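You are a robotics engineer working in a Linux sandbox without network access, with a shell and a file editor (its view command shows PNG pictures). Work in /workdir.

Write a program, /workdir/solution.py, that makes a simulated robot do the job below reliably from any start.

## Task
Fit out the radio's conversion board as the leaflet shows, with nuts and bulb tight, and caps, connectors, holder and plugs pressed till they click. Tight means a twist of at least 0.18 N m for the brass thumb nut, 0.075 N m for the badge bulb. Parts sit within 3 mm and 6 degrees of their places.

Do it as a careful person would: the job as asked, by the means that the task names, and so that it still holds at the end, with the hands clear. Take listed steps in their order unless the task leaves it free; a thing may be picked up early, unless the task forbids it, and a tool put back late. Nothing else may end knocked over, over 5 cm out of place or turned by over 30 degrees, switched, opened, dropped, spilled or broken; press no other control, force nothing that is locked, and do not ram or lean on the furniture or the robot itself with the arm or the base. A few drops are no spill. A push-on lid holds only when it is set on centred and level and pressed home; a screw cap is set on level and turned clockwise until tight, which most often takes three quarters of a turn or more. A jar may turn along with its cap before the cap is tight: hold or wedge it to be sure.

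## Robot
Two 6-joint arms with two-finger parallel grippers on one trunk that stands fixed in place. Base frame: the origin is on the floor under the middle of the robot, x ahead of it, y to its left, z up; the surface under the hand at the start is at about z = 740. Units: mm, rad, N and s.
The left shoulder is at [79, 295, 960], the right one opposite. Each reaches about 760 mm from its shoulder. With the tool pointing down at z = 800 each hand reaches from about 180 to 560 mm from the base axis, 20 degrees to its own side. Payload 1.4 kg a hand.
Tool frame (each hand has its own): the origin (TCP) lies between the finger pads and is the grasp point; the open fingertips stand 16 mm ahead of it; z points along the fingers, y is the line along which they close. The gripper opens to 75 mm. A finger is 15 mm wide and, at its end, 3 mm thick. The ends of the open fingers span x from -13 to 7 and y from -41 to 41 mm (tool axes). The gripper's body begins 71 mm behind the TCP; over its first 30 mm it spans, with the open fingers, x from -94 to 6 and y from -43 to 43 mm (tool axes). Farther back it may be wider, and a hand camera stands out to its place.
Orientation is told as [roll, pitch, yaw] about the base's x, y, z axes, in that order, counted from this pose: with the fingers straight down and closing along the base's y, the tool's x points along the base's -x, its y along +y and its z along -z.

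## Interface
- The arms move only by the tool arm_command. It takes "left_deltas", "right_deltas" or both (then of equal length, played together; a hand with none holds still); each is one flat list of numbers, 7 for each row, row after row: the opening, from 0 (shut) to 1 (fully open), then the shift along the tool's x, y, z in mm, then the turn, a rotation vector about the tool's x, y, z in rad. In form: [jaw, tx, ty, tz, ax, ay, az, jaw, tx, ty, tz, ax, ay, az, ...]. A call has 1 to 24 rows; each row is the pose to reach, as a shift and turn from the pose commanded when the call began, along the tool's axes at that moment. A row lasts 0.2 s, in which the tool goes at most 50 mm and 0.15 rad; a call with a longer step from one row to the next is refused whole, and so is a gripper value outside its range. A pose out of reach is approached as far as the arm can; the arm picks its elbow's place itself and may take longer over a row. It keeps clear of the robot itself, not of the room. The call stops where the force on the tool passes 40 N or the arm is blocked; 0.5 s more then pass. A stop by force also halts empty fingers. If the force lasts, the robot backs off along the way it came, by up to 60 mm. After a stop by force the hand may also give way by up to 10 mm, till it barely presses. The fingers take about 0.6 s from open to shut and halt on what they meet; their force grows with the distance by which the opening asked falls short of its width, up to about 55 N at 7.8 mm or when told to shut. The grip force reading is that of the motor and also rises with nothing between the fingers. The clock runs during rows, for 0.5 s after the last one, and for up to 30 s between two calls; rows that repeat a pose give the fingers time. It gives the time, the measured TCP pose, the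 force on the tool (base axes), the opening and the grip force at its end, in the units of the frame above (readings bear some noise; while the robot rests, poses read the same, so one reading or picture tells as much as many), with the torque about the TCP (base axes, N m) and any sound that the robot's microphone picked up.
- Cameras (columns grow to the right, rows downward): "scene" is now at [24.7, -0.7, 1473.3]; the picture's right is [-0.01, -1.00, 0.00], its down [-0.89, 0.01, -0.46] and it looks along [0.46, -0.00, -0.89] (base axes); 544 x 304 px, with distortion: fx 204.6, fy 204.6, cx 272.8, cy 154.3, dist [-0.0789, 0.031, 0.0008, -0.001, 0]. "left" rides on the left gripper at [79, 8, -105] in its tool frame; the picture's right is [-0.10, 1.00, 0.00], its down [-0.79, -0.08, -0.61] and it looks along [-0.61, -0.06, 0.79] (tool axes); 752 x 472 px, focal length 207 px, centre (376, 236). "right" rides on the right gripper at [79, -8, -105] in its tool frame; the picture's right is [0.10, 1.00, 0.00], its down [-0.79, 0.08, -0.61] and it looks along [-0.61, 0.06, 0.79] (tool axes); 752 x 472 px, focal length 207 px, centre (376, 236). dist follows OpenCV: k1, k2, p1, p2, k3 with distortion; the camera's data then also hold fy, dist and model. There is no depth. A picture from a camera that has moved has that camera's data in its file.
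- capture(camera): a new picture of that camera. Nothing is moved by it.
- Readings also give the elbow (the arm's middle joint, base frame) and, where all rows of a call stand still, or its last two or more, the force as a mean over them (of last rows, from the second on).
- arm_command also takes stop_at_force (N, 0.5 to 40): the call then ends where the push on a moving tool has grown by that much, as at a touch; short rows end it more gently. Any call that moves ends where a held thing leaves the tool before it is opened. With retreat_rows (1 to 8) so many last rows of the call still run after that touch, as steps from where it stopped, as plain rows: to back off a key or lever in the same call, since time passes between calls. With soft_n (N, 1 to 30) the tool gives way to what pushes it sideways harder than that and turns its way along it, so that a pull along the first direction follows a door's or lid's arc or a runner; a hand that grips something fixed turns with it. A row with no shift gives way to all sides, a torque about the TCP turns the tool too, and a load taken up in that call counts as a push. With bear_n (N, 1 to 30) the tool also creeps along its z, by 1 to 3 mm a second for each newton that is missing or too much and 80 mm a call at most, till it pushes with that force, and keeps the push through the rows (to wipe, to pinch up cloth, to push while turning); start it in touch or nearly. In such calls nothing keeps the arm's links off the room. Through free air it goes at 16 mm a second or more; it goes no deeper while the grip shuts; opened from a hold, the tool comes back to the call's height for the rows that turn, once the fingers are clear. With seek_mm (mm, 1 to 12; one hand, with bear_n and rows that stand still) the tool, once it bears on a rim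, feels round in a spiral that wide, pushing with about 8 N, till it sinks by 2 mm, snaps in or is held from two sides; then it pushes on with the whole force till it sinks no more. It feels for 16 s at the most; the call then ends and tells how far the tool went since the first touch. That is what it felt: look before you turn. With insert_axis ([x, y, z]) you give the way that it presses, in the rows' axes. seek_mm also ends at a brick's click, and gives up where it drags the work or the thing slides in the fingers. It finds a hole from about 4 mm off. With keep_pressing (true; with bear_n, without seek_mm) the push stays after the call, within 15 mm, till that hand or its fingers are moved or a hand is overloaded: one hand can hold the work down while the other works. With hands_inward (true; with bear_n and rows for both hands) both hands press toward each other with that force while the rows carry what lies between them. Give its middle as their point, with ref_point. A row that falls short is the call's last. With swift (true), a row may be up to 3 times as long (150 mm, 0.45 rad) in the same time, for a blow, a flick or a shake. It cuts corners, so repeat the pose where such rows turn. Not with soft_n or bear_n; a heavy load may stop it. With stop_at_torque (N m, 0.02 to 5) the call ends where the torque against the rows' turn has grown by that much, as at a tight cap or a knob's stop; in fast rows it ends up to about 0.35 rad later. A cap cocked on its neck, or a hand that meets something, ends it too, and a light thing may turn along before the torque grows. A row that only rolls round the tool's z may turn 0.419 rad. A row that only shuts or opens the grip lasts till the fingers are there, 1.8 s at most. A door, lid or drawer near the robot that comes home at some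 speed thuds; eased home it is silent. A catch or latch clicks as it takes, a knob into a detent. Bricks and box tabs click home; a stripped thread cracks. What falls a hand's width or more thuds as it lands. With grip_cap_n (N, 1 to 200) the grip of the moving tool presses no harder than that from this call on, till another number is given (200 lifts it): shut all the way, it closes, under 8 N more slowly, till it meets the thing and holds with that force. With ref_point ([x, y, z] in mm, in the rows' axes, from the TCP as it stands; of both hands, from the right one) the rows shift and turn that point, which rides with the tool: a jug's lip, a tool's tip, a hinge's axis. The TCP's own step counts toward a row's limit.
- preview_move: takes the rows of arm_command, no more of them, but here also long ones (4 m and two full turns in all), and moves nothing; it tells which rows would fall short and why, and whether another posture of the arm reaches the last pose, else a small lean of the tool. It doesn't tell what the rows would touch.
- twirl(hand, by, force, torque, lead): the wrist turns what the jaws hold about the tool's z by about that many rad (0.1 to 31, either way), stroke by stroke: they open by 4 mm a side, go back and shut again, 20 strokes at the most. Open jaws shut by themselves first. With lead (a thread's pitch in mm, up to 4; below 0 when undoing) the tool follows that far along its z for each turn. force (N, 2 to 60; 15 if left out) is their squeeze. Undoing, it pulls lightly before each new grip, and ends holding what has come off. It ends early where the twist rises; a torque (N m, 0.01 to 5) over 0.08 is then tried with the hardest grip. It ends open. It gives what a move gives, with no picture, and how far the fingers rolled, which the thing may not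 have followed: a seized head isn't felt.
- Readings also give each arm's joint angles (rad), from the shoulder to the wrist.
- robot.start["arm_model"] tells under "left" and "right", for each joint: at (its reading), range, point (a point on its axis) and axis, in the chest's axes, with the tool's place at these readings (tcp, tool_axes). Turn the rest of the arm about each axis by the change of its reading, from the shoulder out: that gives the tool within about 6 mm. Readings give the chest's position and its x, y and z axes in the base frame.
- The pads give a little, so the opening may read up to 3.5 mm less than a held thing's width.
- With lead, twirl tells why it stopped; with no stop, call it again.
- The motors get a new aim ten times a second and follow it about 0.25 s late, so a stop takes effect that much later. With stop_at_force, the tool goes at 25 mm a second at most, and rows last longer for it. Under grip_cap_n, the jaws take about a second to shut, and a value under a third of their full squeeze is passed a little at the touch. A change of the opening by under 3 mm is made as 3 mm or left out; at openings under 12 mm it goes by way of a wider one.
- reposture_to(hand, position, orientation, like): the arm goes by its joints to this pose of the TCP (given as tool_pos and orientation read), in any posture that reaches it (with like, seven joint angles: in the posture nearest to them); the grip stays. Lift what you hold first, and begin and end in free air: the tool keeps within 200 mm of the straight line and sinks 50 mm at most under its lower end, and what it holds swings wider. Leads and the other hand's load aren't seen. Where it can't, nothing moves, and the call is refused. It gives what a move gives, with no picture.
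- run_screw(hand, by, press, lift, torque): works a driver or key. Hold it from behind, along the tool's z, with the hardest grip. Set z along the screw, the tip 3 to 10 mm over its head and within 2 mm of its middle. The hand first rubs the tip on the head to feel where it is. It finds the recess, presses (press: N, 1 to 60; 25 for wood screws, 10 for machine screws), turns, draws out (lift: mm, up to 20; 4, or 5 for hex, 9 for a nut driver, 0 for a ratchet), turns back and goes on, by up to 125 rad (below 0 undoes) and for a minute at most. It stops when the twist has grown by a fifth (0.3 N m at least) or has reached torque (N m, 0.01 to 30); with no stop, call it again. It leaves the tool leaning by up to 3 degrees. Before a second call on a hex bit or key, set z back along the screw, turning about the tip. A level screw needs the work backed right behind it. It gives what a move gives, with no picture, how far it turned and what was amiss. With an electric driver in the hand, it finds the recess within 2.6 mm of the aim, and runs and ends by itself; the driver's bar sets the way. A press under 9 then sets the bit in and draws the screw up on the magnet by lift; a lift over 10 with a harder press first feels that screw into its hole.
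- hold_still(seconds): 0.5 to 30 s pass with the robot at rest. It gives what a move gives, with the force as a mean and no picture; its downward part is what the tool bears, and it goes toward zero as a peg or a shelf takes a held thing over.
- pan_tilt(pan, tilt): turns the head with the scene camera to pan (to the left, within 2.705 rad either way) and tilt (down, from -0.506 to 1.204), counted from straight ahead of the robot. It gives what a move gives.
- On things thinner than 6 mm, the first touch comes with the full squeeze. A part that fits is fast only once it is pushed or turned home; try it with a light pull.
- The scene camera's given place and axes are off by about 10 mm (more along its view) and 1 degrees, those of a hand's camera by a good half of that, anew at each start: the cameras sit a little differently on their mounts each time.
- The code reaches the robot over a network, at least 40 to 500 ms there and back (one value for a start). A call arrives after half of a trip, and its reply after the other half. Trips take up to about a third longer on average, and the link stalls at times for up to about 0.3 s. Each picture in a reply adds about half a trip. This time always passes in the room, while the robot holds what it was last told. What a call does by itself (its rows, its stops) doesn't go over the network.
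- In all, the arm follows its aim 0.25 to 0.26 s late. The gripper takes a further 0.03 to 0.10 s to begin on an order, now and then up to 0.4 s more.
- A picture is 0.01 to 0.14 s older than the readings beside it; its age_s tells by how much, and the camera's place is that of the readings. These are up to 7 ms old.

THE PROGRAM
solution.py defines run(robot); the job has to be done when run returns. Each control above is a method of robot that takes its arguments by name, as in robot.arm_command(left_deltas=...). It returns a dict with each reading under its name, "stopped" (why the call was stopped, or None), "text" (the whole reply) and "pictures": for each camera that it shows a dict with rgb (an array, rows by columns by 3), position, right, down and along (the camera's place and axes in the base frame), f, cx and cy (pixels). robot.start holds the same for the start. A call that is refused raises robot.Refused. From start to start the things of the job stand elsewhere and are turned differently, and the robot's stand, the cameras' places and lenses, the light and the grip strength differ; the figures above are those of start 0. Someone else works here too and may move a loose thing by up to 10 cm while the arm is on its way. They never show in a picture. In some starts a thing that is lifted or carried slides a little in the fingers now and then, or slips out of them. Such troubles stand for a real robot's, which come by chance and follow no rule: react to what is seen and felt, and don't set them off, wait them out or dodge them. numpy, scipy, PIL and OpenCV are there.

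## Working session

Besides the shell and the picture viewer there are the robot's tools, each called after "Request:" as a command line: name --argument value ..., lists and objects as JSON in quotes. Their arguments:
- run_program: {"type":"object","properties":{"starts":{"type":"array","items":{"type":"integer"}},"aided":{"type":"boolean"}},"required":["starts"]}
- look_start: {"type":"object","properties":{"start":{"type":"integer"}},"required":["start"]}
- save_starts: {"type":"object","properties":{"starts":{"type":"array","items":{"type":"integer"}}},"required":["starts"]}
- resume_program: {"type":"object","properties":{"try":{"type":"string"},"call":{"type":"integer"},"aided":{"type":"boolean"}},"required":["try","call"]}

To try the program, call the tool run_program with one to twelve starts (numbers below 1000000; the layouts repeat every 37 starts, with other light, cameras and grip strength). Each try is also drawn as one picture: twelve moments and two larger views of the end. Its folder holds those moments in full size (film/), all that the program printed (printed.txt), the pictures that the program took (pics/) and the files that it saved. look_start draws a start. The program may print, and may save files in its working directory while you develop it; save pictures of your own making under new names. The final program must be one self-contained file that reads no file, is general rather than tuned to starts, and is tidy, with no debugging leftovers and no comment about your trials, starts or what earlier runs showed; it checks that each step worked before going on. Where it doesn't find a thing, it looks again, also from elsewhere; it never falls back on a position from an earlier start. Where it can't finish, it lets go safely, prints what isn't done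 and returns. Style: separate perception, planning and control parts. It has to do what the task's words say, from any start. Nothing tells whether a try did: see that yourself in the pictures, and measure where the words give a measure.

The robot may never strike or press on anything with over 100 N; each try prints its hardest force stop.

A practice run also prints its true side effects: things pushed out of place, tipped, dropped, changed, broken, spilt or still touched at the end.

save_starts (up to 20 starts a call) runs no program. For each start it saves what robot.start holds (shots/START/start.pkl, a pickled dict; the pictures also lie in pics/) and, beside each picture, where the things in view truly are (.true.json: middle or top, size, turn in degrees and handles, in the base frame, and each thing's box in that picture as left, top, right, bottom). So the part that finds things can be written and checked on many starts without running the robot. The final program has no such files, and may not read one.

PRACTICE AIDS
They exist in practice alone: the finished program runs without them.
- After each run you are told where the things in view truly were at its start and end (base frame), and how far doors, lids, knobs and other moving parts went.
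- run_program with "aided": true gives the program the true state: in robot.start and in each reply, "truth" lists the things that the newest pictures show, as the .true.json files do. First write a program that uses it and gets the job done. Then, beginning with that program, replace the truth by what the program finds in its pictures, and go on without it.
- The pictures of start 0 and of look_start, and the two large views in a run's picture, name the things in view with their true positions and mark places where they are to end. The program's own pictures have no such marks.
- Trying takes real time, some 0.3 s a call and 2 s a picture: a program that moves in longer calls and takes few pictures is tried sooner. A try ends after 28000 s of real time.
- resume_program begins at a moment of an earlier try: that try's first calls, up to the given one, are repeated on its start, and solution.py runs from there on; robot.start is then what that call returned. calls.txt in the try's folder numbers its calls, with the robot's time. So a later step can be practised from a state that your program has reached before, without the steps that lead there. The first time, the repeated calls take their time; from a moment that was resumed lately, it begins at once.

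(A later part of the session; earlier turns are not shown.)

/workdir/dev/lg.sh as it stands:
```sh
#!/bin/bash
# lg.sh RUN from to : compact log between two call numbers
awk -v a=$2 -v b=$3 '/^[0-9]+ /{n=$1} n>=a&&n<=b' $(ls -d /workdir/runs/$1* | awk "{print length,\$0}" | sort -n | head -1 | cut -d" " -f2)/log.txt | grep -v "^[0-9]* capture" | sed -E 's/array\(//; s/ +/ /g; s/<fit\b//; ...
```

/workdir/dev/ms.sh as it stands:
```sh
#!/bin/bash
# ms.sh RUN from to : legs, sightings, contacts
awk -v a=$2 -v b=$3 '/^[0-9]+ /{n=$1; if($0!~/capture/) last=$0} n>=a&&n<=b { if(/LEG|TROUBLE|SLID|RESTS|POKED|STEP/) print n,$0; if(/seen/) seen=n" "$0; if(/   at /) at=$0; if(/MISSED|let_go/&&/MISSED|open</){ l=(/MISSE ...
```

```bash
cd /workdir && dev/ms.sh 033_start13 31 200 190 | head -40; dev/lg.sh 033_start13 42 62 150 | grep -v "fit board"
```

```text
31 STEP gather
31 STEP fit 0 spacer
31 LEG spacer [475. -199. 747.] right yaw -90 tilt -25 -> yaw 163 tilt -25 final lean -0.00 width 12
41 SLID
IN 52 seen [8.8 -2.8 5.1 0.2 -2. 0. ] slid [-2. 5.1 -0.6] TRUE-err [0.6 -0.4 6.9] tilt 1 (2) | at [6.1 1.3 4.4 0.3 -2.1 -0. ] F [0.8 -0.4 0.5] M [-0.07 -0.04 -0.04] gap 10.4 35.4
61 TROUBLE the spacer is not in its place
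63 LEG spacer [339. -263. 747.] right yaw -90 tilt -25 -> yaw 163 tilt -25 final lean -0.00 width 12
73 SLID
IN 84 seen [1.5 0.2 7. -0.1 -1.2 0. ] slid [-0.4 4.6 -0.5] TRUE-err [0.7 -0.4 7. ] tilt 2 (1) | at [3.5 1. 6.3 -0.2 -1.2 -0. ] F [-4.9 -5. 7.2] M [0.02 0.03 0. ] gap 10.4 36.7
87 RESTS [-0.24 0.88 2.42 0.51 -0.02 0. ] TRUE-err [5.6 9.1 -2.4] tilt 0 (1)
87 STEP fit 1 spacer
87 LEG spacer [399. -333. 747.] right yaw 90 tilt -15 -> yaw 148 tilt -15 final lean -0.00 width 12
IN 106 seen [-1.5 -0.2 0. -0.2 1. -0. ] slid [1.2 -2.3 0.2] TRUE-err [0.3 -0.6 -0. ] tilt 1 (1) | at [-2.9 -1.9 -0.1 -0.4 1. -0. ] F [1. 3.1 3.1] M [0. 0.06 0. ] gap 10.6 36.7
109 RESTS [-1.05 -0.04 -1.13 0.06 -0.09 0. ] TRUE-err [0.4 -0.3 1.1] tilt 0 (0)
109 STEP fit 2 spacer
109 LEG spacer [379. -367. 747.] right yaw 90 tilt -15 -> yaw 163 tilt -15 final lean -0.00 width 12
119 SLID
MISS 125 seen [-1. -3.1 29.7 0.3 0.2 0. ] slid [1.2 -3.2 0.6] TRUE-err [0.3 -1.2 -2.7] tilt 0 (0) | at [3.9 -0.7 27.1 -0.4 -1.5 -0. ] F [-5.7 -5.2 8.7] M [0.03 0.07 0.04] gap 10.1 37.9
IN 135 seen [1.2 -0.2 1.9 0.2 -0.5 -0. ] slid [1.1 -3.2 0.6] TRUE-err [0.4 -1.1 -1.9] tilt 0 (1) | at [2.3 2.3 2.5 0.5 -0.6 -0. ] F [1.6 2.5 5.2] M [-0.02 0.08 0.02] gap 10.1 37.5
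138 RESTS [0.39 0.21 -0.09 0.04 -0.02 -0. ] TRUE-err [1.1 -0.5 0.1] tilt 0 (0)
138 STEP fit 3 spacer
150 LEG spacer [492. 77. 762.] left yaw -30 tilt 10 -> yaw 44 tilt 10 final lean -0.00 width 12
158 SLID
IN 168 seen [-0.4 -1.3 3.1 -0.3 -0. -0. ] slid [-0.7 -3.9 -1.8] TRUE-err [-1.2 0. -3.1] tilt 2 (0) | at [-0.5 -0.4 3.4 -0.2 0.1 0. ] F [3.2 -2.8 9.4] M [0.14 -0.08 -0.03] gap 10.9 34.2
171 RESTS [0.06 -0.27 0.81 0.22 0.01 -0. ] TRUE-err [-0.2 0.4 -0.8] tilt 0 (0)
171 STEP fit 4 amplifier
171 LEG amplifier [606. -352. 751.] right yaw 37 tilt 30 -> yaw -90 tilt 30 [340. -370. 740.] width 26
IN 168 seen [-0.4 -1.3 3.1 -0.3 -0. -0. ] slid [-0.7 -3.9 -1.8] TRUE-err [-1.2 0. -3.1] tilt 2 (0) | at [-0.5 -0.4 3.4 -0.2 0.1 0. ] F [-2.6 0.9 4.6] M [-0.11 -0.05 0.01] gap 25.2 50.4
189 LEG amplifier [341. -371. 752.] right yaw -0 tilt 20 -> yaw -2 tilt 20 final lean -0.00 width 38
42 104s r travel<come_over 21 [470.1 -104.4 848.8] F [-4.2 -1.5 0.8]  gap 10.6 35.7
43 109s r travel<come_over 20 [480.1 92.5 857.7] F [1.5 1.7 1.3]  gap 10.6 35.3
 fit spacer 42 0.71 2 [1.5 -0.2 9.7 0.3 0.6 0. ]
45 112s r glide<come_over 4 [479.9 91.5 826.7] F [-0.2 -0.5 1.9]  gap 10.6 36.4
 at [0.4 1.8 41.3 0.5 0.2 0. ]
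 fit spacer 42 0.78 1 [1.2 -0.2 8.8 0.1 0.3 0. ]
 seen [0.1 -1.3 42.7 0.4 0.2 0. ] slid [-2.7 6.2 -0.3] sd [0.2 0.5] TRUE-err [0.5 0.2 8.3] tilt 1 (0)
47 114s r glide 4 [479.1 90.3 812.9] F [-4.2 -5.2 0.9]  gap 10.6 35.6
 at [0.4 -0. 29.3 0. 0.1 -0. ]
 fit spacer 42 0.78 1 [1.1 -0.1 7.9 -0. 0.3 -0. ]
 seen [0.3 -3.3 29.9 -0.1 0.1 -0. ] slid [-2.3 5.6 -0.4] sd [0.2 0.4] TRUE-err [0.6 -0.4 7.1] tilt 1 (0)
49 116s r settle 4 [478.5 91.5 812.3] F [-3.7 -6.5 1.2]  gap 10.6 35.3
 at [0.2 0.6 29.6 -0. -0.2 0. ]
50 118s r glide 4 [479.7 88.8 801.4] F [0.2 2. 0.8]  gap 10.6 35.4
 at [0.1 -0.6 18.7 -0. -0.2 0. ]
51 120s r glide 5 [484.7 89.9 786.8] F [0.8 -0.4 0.5]  gap 10.4 35.4
 at [6.1 1.3 4.4 0.3 -2.1 -0. ]
 fit spacer 41 1.00 1 [0.6 -0. 6.9 0.4 1.1 0. ]
 seen [8.8 -2.8 5.1 0.2 -2. 0. ] slid [-2. 5.1 -0.6] sd [0.2 0.3] TRUE-err [0.6 -0.4 6.9] tilt 1 (2)
53 122s r open<let_go 1 [481.1 89.7 782.1] F [-0.88 -1.58 0.36]  gap 18.5 0.0
54 124s r glide<withdraw<let_go 4 [473.9 90.3 809.2] F [-0.1 -1.3 -1.3]  gap 18.5 0.2
 fit spacer 40 0.08 2 [-1. 1. -0.2 0. -0.1 0. ]
56 129s r park<travel<observe 15 [493.7 -316. 918. ] F [5.9 1. 1. ]  gap 75.0 0.0
57 133s r park<travel<observe 15 [282.6 -474.9 999.8] F [3.6 -2.7 -0.2]  gap 75.0 0.0
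58 136s l travel<observe<views_of 14 [512.9 131.7 805.7] F [-5. 2. 0.6]  gap 75.0 0.1
 fit spacer 61 0.08 6 [1.9 -1.5 1.5 -0.3 -0.2 0. ]
60 143s l travel<observe<views_of 22 [515.1 43. 818.1] F [0.2 -0.3 1.4]  gap 75.0 0.2
 fit spacer 55 0.48 31 [4.1 4.5 4.6 -0.4 0.3 -0.1]
 TROUBLE the spacer is not in its place
62 145s l open<recover<do 1 [514.9 43. 817.9] F [-0.17 0.55 1.83]  gap 75.0 0.0
```

```bash
cd /workdir && wc -l src/*.py && cat src/a_geometry.py src/b_models.py
```

```text
   130 src/a_geometry.py
   337 src/b_models.py
   210 src/c_belief.py
   370 src/d_vision.py
   302 src/e_scene.py
   442 src/f_planning.py
   136 src/g_control.py
   338 src/h_skills.py
   185 src/i_job.py
  2450 total
"""Fits out the radio's conversion board in the order of its leaflet.

Geometry and models   poses, the arms' kinematics, shapes of the gripper and the parts
Perception            one Kalman filter over arms and things, fed by model edges in pictures
Planning              grasps, regrasps on the mat, viewpoints and free paths
Control               moving, gripping, setting in, pressing and screwing
Job                   the leaflet's steps, each checked before the next

Units are mm, rad and N. A pose is a 4 x 4 matrix, a twist is (shift, rotation vector).
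"""
import re
from contextlib import suppress
from dataclasses import dataclass
from functools import cache, reduce
from itertools import count

import cv2
import numpy as np
from numpy.linalg import inv, norm
from scipy import ndimage
from scipy.spatial import ConvexHull
from scipy.spatial.transform import Rotation

# ======================================================================================
# Geometry
# ======================================================================================

TABLE = 740.0
DEG = np.pi / 180
UP = np.array([0.0, 0.0, 1.0])
FINGERS_DOWN = np.diag([-1.0, 1.0, -1.0])


def rot(axis, angle):
    """Rotation matrices about "x", "y" or "z"; angle may be an array."""
    k = "xyz".index(axis)
    i, j = (k + 1) % 3, (k + 2) % 3
    R = np.zeros(np.shape(angle) + (3, 3))
    R[..., k, k] = 1
    R[..., i, i] = R[..., j, j] = np.cos(angle)
    R[..., j, i] = np.sin(angle)
    R[..., i, j] = -R[..., j, i]
    return R


def pose(R=np.eye(3), p=(0, 0, 0)):
    M = np.zeros(np.broadcast_shapes(np.shape(R)[:-2], np.shape(p)[:-1]) + (4, 4))
    M[..., :3, :3], M[..., :3, 3], M[..., 3, 3] = R, p, 1
    return M


def shifted(M, by):
    return pose(M[..., :3, :3], M[..., :3, 3] + by)


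def apply(M, points):
    """Points of the frame M, in the frame that M is given in."""
    points = np.asarray(points, float)
    origin = M[..., :3, 3] if points.ndim == 1 else M[..., None, :3, 3]
    return points @ np.swapaxes(M[..., :3, :3], -1, -2) + origin


def twist(x, centre=np.zeros(3)):
    R = Rotation.from_rotvec(x[3:]).as_matrix()
    return pose(R, x[:3] + centre - R @ centre)


def untwist(M, centre=np.zeros(3)):
    return np.r_[apply(M, centre) - centre, Rotation.from_matrix(M[:3, :3]).as_rotvec()]


def adjoint(M):
    """Takes small twists of the frame M to the frame that M is given in."""
    R = M[:3, :3]
    return np.block([[R, np.cross(M[:3, 3], R.T).T], [np.zeros((3, 3)), R]])


def tool_axes(yaw, tilt):
    """Fingers closing level; a positive tilt points them outward along the yaw."""
    return rot("z", yaw) @ rot("y", -np.asarray(tilt, float)) @ FINGERS_DOWN


def unit(v):
    return v / (norm(v, axis=-1, keepdims=True) + 1e-12)


# Nominal kinematics; side is 1 for the left arm and -1 for its mirror image.
JOINT_LOW = np.array([-2.583, -1.535, 0.035, -1.535, 0.035, -2.059])
JOINT_HIGH = np.array([3.019, 2.059, 3.054, 1.535, 3.106, 2.059])
UPPER_ARM, FOREARM, WRIST_LINK = 264.0, np.array([245.0, 0.0, 60.0]), 74.0
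WRIST_TO_TCP = np.array([44.0, 0.0, 166.3])


def shoulder(side):
    return np.array([60.0, 300.0 * side, 960.0])


def chain(side, q):
    """Tool pose, and a point on and the direction of each joint's axis."""
    R1 = rot("z", -side * q[0])
    R2 = R1 @ rot("y", q[1])
    R3 = R2 @ rot("y", q[2] - np.pi / 2)
    R4 = R3 @ rot("y", q[3] - np.pi / 2)
    R5 = R4 @ rot("x", side * (q[4] - np.pi / 2))
    R6 = R5 @ rot("z", side * q[5]) @ FINGERS_DOWN
    points = np.cumsum([shoulder(side), 20 * R1[:, 0], UPPER_ARM * R2[:, 2], R3 @ FOREARM,
                        -WRIST_LINK * R4[:, 2], np.zeros(3)], axis=0)
    axes = np.array([-side * UP, *[R1[:, 1]] * 3, side * R4[:, 0], side * R5[:, 2]])
    return pose(R6, points[5] + R6 @ WRIST_TO_TCP), points, axes


def solve_joints(side, M):
    """Joint angles for tool poses, and the elbow's bend (negative out of reach)."""
    R = M[..., :3, :3]
    x, y, z = np.moveaxis(M[..., :3, 3] - R @ WRIST_TO_TCP - shoulder(side), -1, 0)
    bearing = np.arctan2(y, x)
    Q = rot("z", -bearing) @ R @ FINGERS_DOWN
    pitch = np.arctan2(Q[..., 0, 2], Q[..., 2, 2])
    out, up = np.hypot(x, y) - 20 + WRIST_LINK * np.sin(pitch), z + WRIST_LINK * np.cos(pitch)
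    fore = norm(FOREARM)
    cosine = (out ** 2 + up ** 2 - UPPER_ARM ** 2 - fore ** 2) / (2 * UPPER_ARM * fore)
    bend = np.arccos(np.clip(cosine, -1, 1))
    lift = np.arctan2(out, up) - np.arctan2(fore * np.sin(bend), UPPER_ARM + fore * np.cos(bend))
    elbow = bend + np.arctan2(FOREARM[2], FOREARM[0])
    q = np.stack([-side * bearing, lift, elbow, pitch + np.pi - lift - elbow,
                  np.pi / 2 + side * np.arcsin(np.clip(-Q[..., 1, 2], -1, 1)),
                  side * np.arctan2(Q[..., 1, 0], Q[..., 1, 1])], -1)
    return q, np.where(cosine > 1, 1 - cosine, bend)


# ======================================================================================
# Models
# ======================================================================================

# Colours of level faces, in a picture scaled so that the mat has the colour MAT.
MAT, SHADED_MAT = (80, 103, 103), (58, 68, 56)
WHITE, CREAM, BLACK, GREY = (205, 190, 168), (195, 172, 122), (37, 33, 29), (48, 44, 40)
GREEN, DARK_GREEN, RED, BLUE = (88, 152, 90), (33, 55, 33), (125, 30, 17), (40, 35, 70)
WOOD, MDF, BRASS, STEEL = (170, 126, 76), (129, 97, 52), (138, 90, 15), (130, 116, 98)
GLINTING_BRASS, PRINT, PALE_GREEN = (205, 158, 52), (105, 95, 78), (100, 112, 86)


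class Solid:
    """A convex piece of a model: it can be hit by rays, outlined and kept clear of."""

    def __init__(self, corners, colour, sharp=True, shade=0.44, glint=None):
        self.corners = np.array(corners, float)
        self.low, self.high = self.corners.min(0), self.corners.max(0)
        self.middle, self.radius = (self.low + self.high) / 2, norm(self.high - self.low) / 2
        self.colour, self.sharp, self.shade, self.glint = np.array(colour, float), sharp, shade, glint
        self.bulky = (self.high - self.low).min() > 0.6

    def looks(self, rays, normals):
        """Its colours under light from above, for directions in the room's axes."""
        colours = self.colour * (1 - self.shade * (1 - np.clip(normals[:, 2:], -0.4, 1)))
        if self.glint is not None:
            mirrored = rays[:, 2:] - 2 * (rays * normals).sum(1, keepdims=True) * normals[:, 2:]
            colours += (self.glint - colours) * np.exp((mirrored - 1) / 0.05)
        return colours


class Prism(Solid):
    """The convex hull of some corners."""

    def __init__(self, corners, colour, **looks):
        super().__init__(corners, colour, **looks)
        hull = ConvexHull(self.corners)
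        planes = hull.equations.round(6) + 0.0
        self.planes = np.unique(planes, axis=0)
        self.ridges = [self.corners[np.delete(face, k)]
                       for i, face in enumerate(hull.simplices)
                       for k, j in enumerate(hull.neighbors[i])
                       if j > i and planes[i, :3] @ planes[j, :3] < 0.99]

    def hit(self, origin, rays):
        slope = rays @ self.planes[:, :3].T
        t = -(self.planes[:, :3] @ origin + self.planes[:, 3]) / np.where(slope == 0, 1e-9, slope)
        entries = np.where(slope < 0, t, -np.inf)
        first = entries.max(1)
        inside = (first > 0) & (first <= np.where(slope < 0, np.inf, t).min(1))
        return np.where(inside, first, np.inf), self.planes[entries.argmax(1), :3]

    def outline(self, eye, step):
        for a, b in self.ridges:
            yield from _dots_on_line(a, b, step)

    def distance(self, points):
        beyond = np.maximum(self.low - points, points - self.high)
        return np.maximum((points @ self.planes[:, :3].T + self.planes[:, 3]).max(-1),
                          norm(np.maximum(beyond, 0), axis=-1) + np.minimum(beyond.max(-1), 0))


class Cone(Solid):
    """An upright frustum between two (height, radius) rings."""

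    def __init__(self, xy, foot, top, colour, **looks):
        self.centre = np.array([*xy, 0.0])
        (self.z0, self.r0), (self.z1, self.r1) = foot, top
        self.flare = (self.r1 - self.r0) / (self.z1 - self.z0)
        super().__init__([self.centre + (r * np.cos(a), r * np.sin(a), z)
                          for z, r in (foot, top) for a in np.arange(12) * np.pi / 6],
                         colour, **looks)

    def hit(self, origin, rays):
        o = origin - self.centre
        r, rise = self.r0 + self.flare * (o[2] - self.z0), self.flare * rays[:, 2]
        a, b = (rays[:, :2] ** 2).sum(1) - rise ** 2 + 1e-12, rays[:, :2] @ o[:2] - r * rise
        root = b * b - a * (o[:2] @ o[:2] - r * r)
        t = (-b - np.sqrt(np.maximum(root, 0))) / a
        p = o + t[:, None] * rays
        t[(root <= 0) | (t <= 0) | (p[:, 2] < self.z0) | (p[:, 2] > self.z1)] = np.inf
        normals = unit(unit(p * (1, 1, 0)) - self.flare * UP)
        if not self.z0 <= o[2] <= self.z1:
            z, r, way = (self.z1, self.r1, 1) if o[2] > self.z1 else (self.z0, self.r0, -1)
            to_end = (z - o[2]) / (rays[:, 2] + 1e-12)
            on_end = (to_end > 0) & (norm(o[:2] + to_end[:, None] * rays[:, :2], axis=1) <= r)
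            t[on_end], normals[on_end] = to_end[on_end], way * UP
        return t, normals

    def outline(self, eye, step):
        for z, r in ((self.z1, self.r1), (self.z0, self.r0))[:1 + self.bulky]:
            if r > step / 2:
                n = int(np.clip(2 * np.pi * r / step, 8, 32))
                spokes = rot("z", np.arange(n) * 2 * np.pi / n)
                yield self.centre + r * spokes[:, :, 0] + z * UP, spokes[:, :, 1]
        e = eye - self.centre
        cosine = (self.r0 + self.flare * (e[2] - self.z0)) / norm(e[:2])
        if abs(cosine) < 1:
            for u in rot("z", np.arctan2(e[1], e[0]) + np.arccos(cosine) * np.r_[1, -1])[:, :, 0]:
                yield from _dots_on_line(self.centre + u * self.r0 + self.z0 * UP,
                                         self.centre + u * self.r1 + self.z1 * UP, step)

    def distance(self, points):
        p = points - self.centre
        out = norm(p[..., :2], axis=-1) - max(self.r0, self.r1)
        over = np.maximum(self.z0 - p[..., 2], p[..., 2] - self.z1)
        return np.where((out > 0) & (over > 0), np.hypot(out, over), np.maximum(out, over))


def _dots_on_line(a, b, step):
    length = norm(b - a)
    if length > 0.8 * step:
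        n = min(int(length / step) + 1, 40)
        yield a + np.outer((np.arange(n) + 0.7) / (n + 0.4), b - a), np.tile(unit(b - a), (n, 1))


def slab(xy, size, z0, z1):
    return [(xy[0] + i * size[0] / 2, xy[1] + j * size[1] / 2, z)
            for i in (-1, 1) for j in (-1, 1) for z in (z0, z1)]


def block(xy, size, z0, z1, colour, **looks):
    return Prism(slab(xy, size, z0, z1), colour, **looks)


def rod(xy, radius, z0, z1, colour, **looks):
    return Cone(xy, (z0, radius), (z1, radius), colour, **looks)


def hole(xy, radius, z, colour):
    return rod(xy, radius, z - 0.05, z + 0.05, colour)


def lathe(profile, colour, **looks):
    return [Cone((0, 0), a, b, colour, **looks) for a, b in zip(profile, profile[1:]) if b[0] > a[0]]


def fence(xy, inner, wall, z0, z1, colour, bevel, **looks):
    """Four walls round a pocket, with a bevel that leads into it."""
    section = [(0, z0), (0, z1 - bevel), (bevel, z1), (wall, z1), (wall, z0)]
    return [Prism([(xy[0] + i * (inner[0] / 2 + out), xy[1] + j * (inner[1] / 2 + out), z)
                   for out, z in section for i, j in ends], colour, **looks)
            for ends in (((1, 1), (1, -1)), ((-1, 1), (-1, -1)), ((1, 1), (-1, 1)), ((1, -1), (-1, -1)))]


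# One finger by levels along the tool's z: (z, rear edge, thickness); the front edge is at x = 6.
FINGER = np.array([(15.4, -4.7, 3.2), (0, -17.4, 5.7), (-8, -22.6, 7), (-40, -43.5, 19.7), (-62, -90, 23)])
FINGER_FRONT, FULL_GAP = 6.0, 75.0


def finger(side, gap):
    return [Prism([(x, side * (gap / 2 + y), z) for z, rear, thick in FINGER[levels]
                   for x in (FINGER_FRONT, rear) for y in (0, thick)], GREY, sharp=sharp, shade=0)
            for levels, sharp in ((slice(0, 3), True), (slice(2, 4), True), (slice(3, 5), False))]


FINGER_SOLIDS = {side: finger(side, 0) for side in (1, -1)}
PALM_SOLIDS = [block((-44, 0), (100, 90), -100, -62, GREY)]
CAMERA_AT = np.array([79.0, 0.0, -105.0])
TRUNK_FRONT, TRUNK_TOP = 168.0, 905.0


def _finger_balls():
    for z in (13.8, 11, 7.5, 4, 0, -5, -11, -18, -26, -35, -45, -55):
        rear, thick = (np.interp(-z, -FINGER[:, 0], FINGER[:, k]) for k in (1, 2))
        r = thick / 2
        for x in np.linspace(FINGER_FRONT - r, rear + r, int((FINGER_FRONT - rear) / thick) + 2):
            yield x, r, z, r


FINGER_BALLS = np.array(list(_finger_balls()))
PALM_BALLS = np.array(
    [(x, y, z, 10) for x in np.linspace(-85, -3, 6) for y in np.linspace(-36, 36, 5) for z in (-71, -92)]
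    + [(-88, y, -68, 15) for y in np.linspace(-32, 32, 5)]
    + [(-44, 0, z, r) for z, r in ((-125, 36), (-165, 36), (-205, 40), (-240, 48))]
    + [(x, 0, -126, 13) for x in (10, 30, 50)] + [(86, y, -115, 21.5) for y in (-8, 8)])


def gripper_balls(gap):
    """Spheres (x, y, z, radius) that fill the gripper, in the tool frame."""
    balls = FINGER_BALLS + (0, gap / 2, 0, 0)
    return np.vstack([balls, balls * (1, -1, 1, 1), PALM_BALLS])


def gripper_bodies(tool, gap):
    return [(PALM_SOLIDS, tool)] + [(solids, tool @ pose(p=(0, side * gap / 2, 0)))
                                    for side, solids in FINGER_SOLIDS.items()]


@dataclass(frozen=True)
class Grip:
    """Where a part is held: the fingers close along its "x" or "y" over `point`,
    which then lies `depth` ahead of the TCP."""
    axis: str
    width: float
    point: tuple
    depth: float


@dataclass(frozen=True)
class Thread:
    """How a part is screwed home."""
    pitch: float
    squeeze: float
    tight: float    # the twist that counts as tight, with a margin
    limit: float    # the rise of the twist at which a stroke is stopped
    push: float     # on the last turn, so that what the part is screwed into doesn't turn along


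UPRIGHT, UPSIDE_DOWN, ON_SIDE, ON_BACK = np.eye(3), rot("x", np.pi), rot("y", np.pi / 2), rot("x", -np.pi / 2)


@dataclass(eq=False)
class Kind:
    """A kind of thing. Its frame stands at the middle of its foot, as it is fitted."""
    name: str
    solids: list
    palette: tuple = ()         # the colours by which it is spotted
    count: int = 1
    rests: tuple = (UPRIGHT,)   # the ways in which it can lie, the usual one first
    turns: int = 1              # how often it looks the same in a turn about z; 0 if round
    grips: tuple = ()
    squeeze: float = 40.0
    entry: float = 0.0          # how deep it goes into its place
    approach: float = 12.0      # from how far over that it has to come straight down
    stop: float = 0.0           # how far over its seat it rests till it is pressed or screwed
    capture: float = 2.0        # from how far aside it still slides in
    clicks: bool = False
    thread: Thread = None
    self_righting: float = 0.0  # the lean from which it safely settles upright
    lean: float = 0.0           # how far it may lean about its x when it is taken or let go
    tilt_cost: float = 0.3      # how much a tool tilted by 45 degrees hampers fitting it

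    def __post_init__(self):
        self.corners = np.vstack([s.corners for s in self.solids])
        self.low, self.high = self.corners.min(0), self.corners.max(0)
        self.middle = (self.low + self.high) / 2
        self.radius = norm(self.corners - self.middle, axis=1).max()

    @property
    def hull(self):
        """Points that fill its bounding box."""
        ticks = [np.linspace(a, b, int((b - a) / 16) + 2) for a, b in zip(self.low, self.high)]
        return np.stack(np.meshgrid(*ticks), -1).reshape(-1, 3)

    def resting(self, R, xy, floor=TABLE):
        """The pose with axes R and the middle over xy, touching the floor."""
        middle, lowest = R @ self.middle, (R[..., 2, :] @ self.corners.T).min(-1)
        return pose(R, (np.asarray(xy) @ np.eye(2, 3) - middle) * (1, 1, 0)
                    + np.multiply.outer(floor - lowest, UP))


BOARD_TOP, POST_TOP, STUD_TOP, PCB = 15.0, 41.0, 75.0, 1.6
AMP_AT, TRAY_AT, SEAT_AT = np.array([-62.65, -44.9]), np.array([-58.5, 52.5]), (86, 50.5)
CLIPS_AT, STUDS_AT = [(44, -52), (100, -52)], [TRAY_AT + (0, y) for y in (34, -34)]
AMP_HOLES = [(x, y) for y in (32, -32) for x in (-49, 49)]
SOCKETS_AT, JACK_AT = [(-18, -27), (18, -27)], (-42, 0)
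CORD_ROOT = np.array([-65.0, 0.0, 17.0])    # on the power supply

OPEN_FINGERS = Kind("open fingers", finger(1, FULL_GAP) + finger(-1, FULL_GAP))
BOARD = Kind("board", [
    block((0, 0), (260, 190), 3, BOARD_TOP, MDF),
    *[rod(AMP_AT + xy, 1.8, BOARD_TOP, POST_TOP, WHITE) for xy in AMP_HOLES],
    *[rod(xy, 2.7, BOARD_TOP, STUD_TOP, STEEL, sharp=False) for xy in STUDS_AT],
    *fence(TRAY_AT, (112.8, 44.7), 4.1, BOARD_TOP, 22, (165, 120, 72), 2, shade=0.5),
    *[s for xy in CLIPS_AT for s in fence(xy, (30.9, 20.8), 3, BOARD_TOP, 20.2, (135, 128, 122), 1.2, shade=0.6)],
    rod(SEAT_AT, 18, BOARD_TOP, 27, WHITE), hole(SEAT_AT, 9.1, 27, (100, 85, 65))])
LEAFLET = Kind("leaflet", [
    Prism([(x, y, z) for x, z in outline for y in (-212, 212)], colour, sharp=sharp, shade=0.1)
    for outline, colour, sharp in ((((0, 0), (0, 4), (75, 124), (76, 122)), WHITE, True),
                                   (((75, 124), (76, 122), (170, 276), (171, 274)), WHITE, False),
                                   (((2, 0), (171, 272), (175, 0)), MDF, False))])
STAND = Kind("stand", [
    block((0, 0), (40, 100), 0, 17, WOOD),
    hole((0, 27), 9.75, 17, (120, 90, 55)), hole((0, -27), 7.5, 17, (120, 90, 55))], (WOOD,))
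SPACER = Kind("spacer", [
    rod((0, 0), 6, 0, 14, WHITE), *[hole((0, 0), 2.3, z, (90, 85, 75)) for z in (0, 14)]],
    (WHITE, CREAM), count=4, rests=(UPRIGHT, ON_SIDE), turns=0, grips=(Grip("y", 12, (0, 0, 8), 9),),
    entry=26, self_righting=25 * DEG)
AMP = Kind("amplifier", [
    block((0, 0), (110, 76), 0, PCB, RED), *[hole(xy, 2.45, PCB, MAT) for xy in AMP_HOLES],
    block((0, 9), (38, 26), PCB, 23, (16, 14, 12)), block((46, 0), (15.4, 28.5), PCB, 2.1, BLUE),
    rod(JACK_AT, 7, PCB, 13, BLACK), hole(JACK_AT, 3.5, 13, (8, 6, 6)),
    *[s for xy in SOCKETS_AT for s in fence(xy, (15.6, 10.6), 2.25, PCB, 8.8, GREEN, 1, shade=0.6)],
    *[rod((x, y), 4, PCB, 9.7, STEEL) for x in (-27, 27) for y in (-11, 24.3)]],
    (RED, BLACK, GREEN, BLUE), grips=(Grip("y", 26, (0, 9, 15), 6), Grip("x", 38, (0, 7, 17), 8)), squeeze=50, entry=12)
CAP = Kind("cap", [
    *lathe([(0, 5.9), (13.1, 5.9), (15, 4)], BLACK, shade=0.6), hole((0, 0), 2.7, 0, (22, 20, 18))],
    (BLACK,), count=4, rests=(ON_SIDE, UPRIGHT, UPSIDE_DOWN), turns=0, grips=(Grip("y", 12, (0, 0, 7.5), 9.5),),
    squeeze=55, entry=10.4, stop=1.5, clicks=True, self_righting=25 * DEG)
TERMINAL = Kind("terminal block", [
    block((0, 0), (15.2, 10.2), 0, 7, GREEN), block((0, 0), (17, 13), 7, 22, GREEN),
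    *[block((x, y), (4, 0.1), 10, 15, (35, 50, 25)) for x in (-4, 4) for y in (-6.5, 6.5)],
    *[hole((x, 0), 2.5, 22, STEEL) for x in (-4, 4)]],
    (GREEN,), count=2, rests=(ON_BACK, UPRIGHT, ON_SIDE, UPSIDE_DOWN), turns=2,
    grips=(Grip("x", 17, (0, 0, 15), 9), Grip("y", 13, (0, 0, 15), 9)),
    squeeze=55, entry=7, stop=6, capture=1.5, clicks=True, self_righting=10 * DEG, tilt_cost=0.8)
SUPPLY = Kind("power supply", [
    Prism(slab((0, 0), (110, 43), 3, 29) + slab((0, 0), (104, 37), 0, 32), BLACK),
    block((-60, 0), (10, 7.5), 13, 20.5, BLACK),
    *[block(xy, size, 32, 32.1, PRINT, sharp=False) for xy, size in (((32, -1), (24, 7.5)), ((-18, 10), (57, 4)))]],
    (BLACK,), grips=tuple(Grip("y", 43, (x, 0, 21), 3) for x in (0, -17, 17, -28, 28)), squeeze=55, entry=5.6,
    approach=58, lean=20 * DEG)
BAR = Kind("clamp bar", [
    block((0, 0), (22, 90), 0, 12, WOOD),
    *[hole((0, y), 3.65, z, (60, 50, 35)) for y in (-34, 34) for z in (0, 12)]],
    (WOOD,), rests=(UPRIGHT, ON_SIDE), turns=2, grips=(Grip("x", 22, (0, 0, 6.5), 9.5),), entry=28)
NUT = Kind("thumb nut", [
    *lathe([(0, 7.7), (7, 7.7), (7, 13), (15, 13)], BRASS, shade=0.55, glint=GLINTING_BRASS),
    *[hole((0, 0), 3.1, z, (30, 25, 10)) for z in (0, 15)]],
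    (BRASS, GLINTING_BRASS), count=2, rests=(UPRIGHT, UPSIDE_DOWN), turns=0, grips=(Grip("y", 26, (0, 0, 11), 8),),
    entry=16, stop=5.5, thread=Thread(1.0, 50, 0.35, 0.4, 0))
PLUG = Kind("plug", [
    rod((0, 0), 2.75, 0, 9, STEEL, sharp=False),
    *lathe([(9, 5.8), (30.5, 5.8), (30.5, 4.2), (40.5, 2.4)], BLACK)],
    (BLACK,), rests=(ON_SIDE,), turns=0, grips=(Grip("y", 11.6, (0, 0, 21), 9.5),),
    squeeze=55, entry=9, stop=8, clicks=True)
LEVER = Kind("lever connector", [
    block((0, 0), (30, 20), 0, 12.5, DARK_GREEN),
    *[block((5.67 * i, 0), (4.3, 16.3), 12.5, 14, WHITE) for i in range(-2, 3)]],
    (DARK_GREEN, PALE_GREEN, WHITE), count=2, rests=(UPRIGHT, ON_BACK, ON_SIDE, UPSIDE_DOWN), turns=2,
    grips=(Grip("y", 20, (0, 0, 11.5), 10), Grip("x", 30, (0, 0, 11.5), 10)),
    squeeze=55, entry=5, stop=4, capture=1.5, clicks=True)
HOLDER = Kind("lamp holder", [
    *lathe([(0, 9), (11, 9), (11, 13.1), (45.3, 13.1)], WHITE, shade=0.3),
    hole((0, 0), 6.3, 45.3, (140, 125, 110))],
    (WHITE, CREAM), rests=(ON_SIDE, UPRIGHT, UPSIDE_DOWN), turns=0, grips=(Grip("y", 26, (0, 0, 30), 4),),
    squeeze=55, entry=11.5, stop=10, clicks=True, self_righting=8 * DEG)
BULB = Kind("bulb", [
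    rod((0, 0), 5.9, 0, 20.4, STEEL, sharp=False),
    *lathe([(20.4, 6.9), (26.6, 11.2), (46.3, 11.2), (52.6, 8.6), (56, 3.2)], CREAM, shade=0.1)],
    (WHITE, CREAM), rests=(ON_SIDE,), turns=0, grips=(Grip("y", 22.4, (0, 0, 37), 5.5),), squeeze=20,
    entry=18, stop=5, thread=Thread(2.0, 35, 0.1, 0.25, 22))

LOOSE_KINDS = (AMP, SUPPLY, STAND, BAR, LEVER, BULB, HOLDER, NUT, TERMINAL, PLUG, SPACER, CAP)
```

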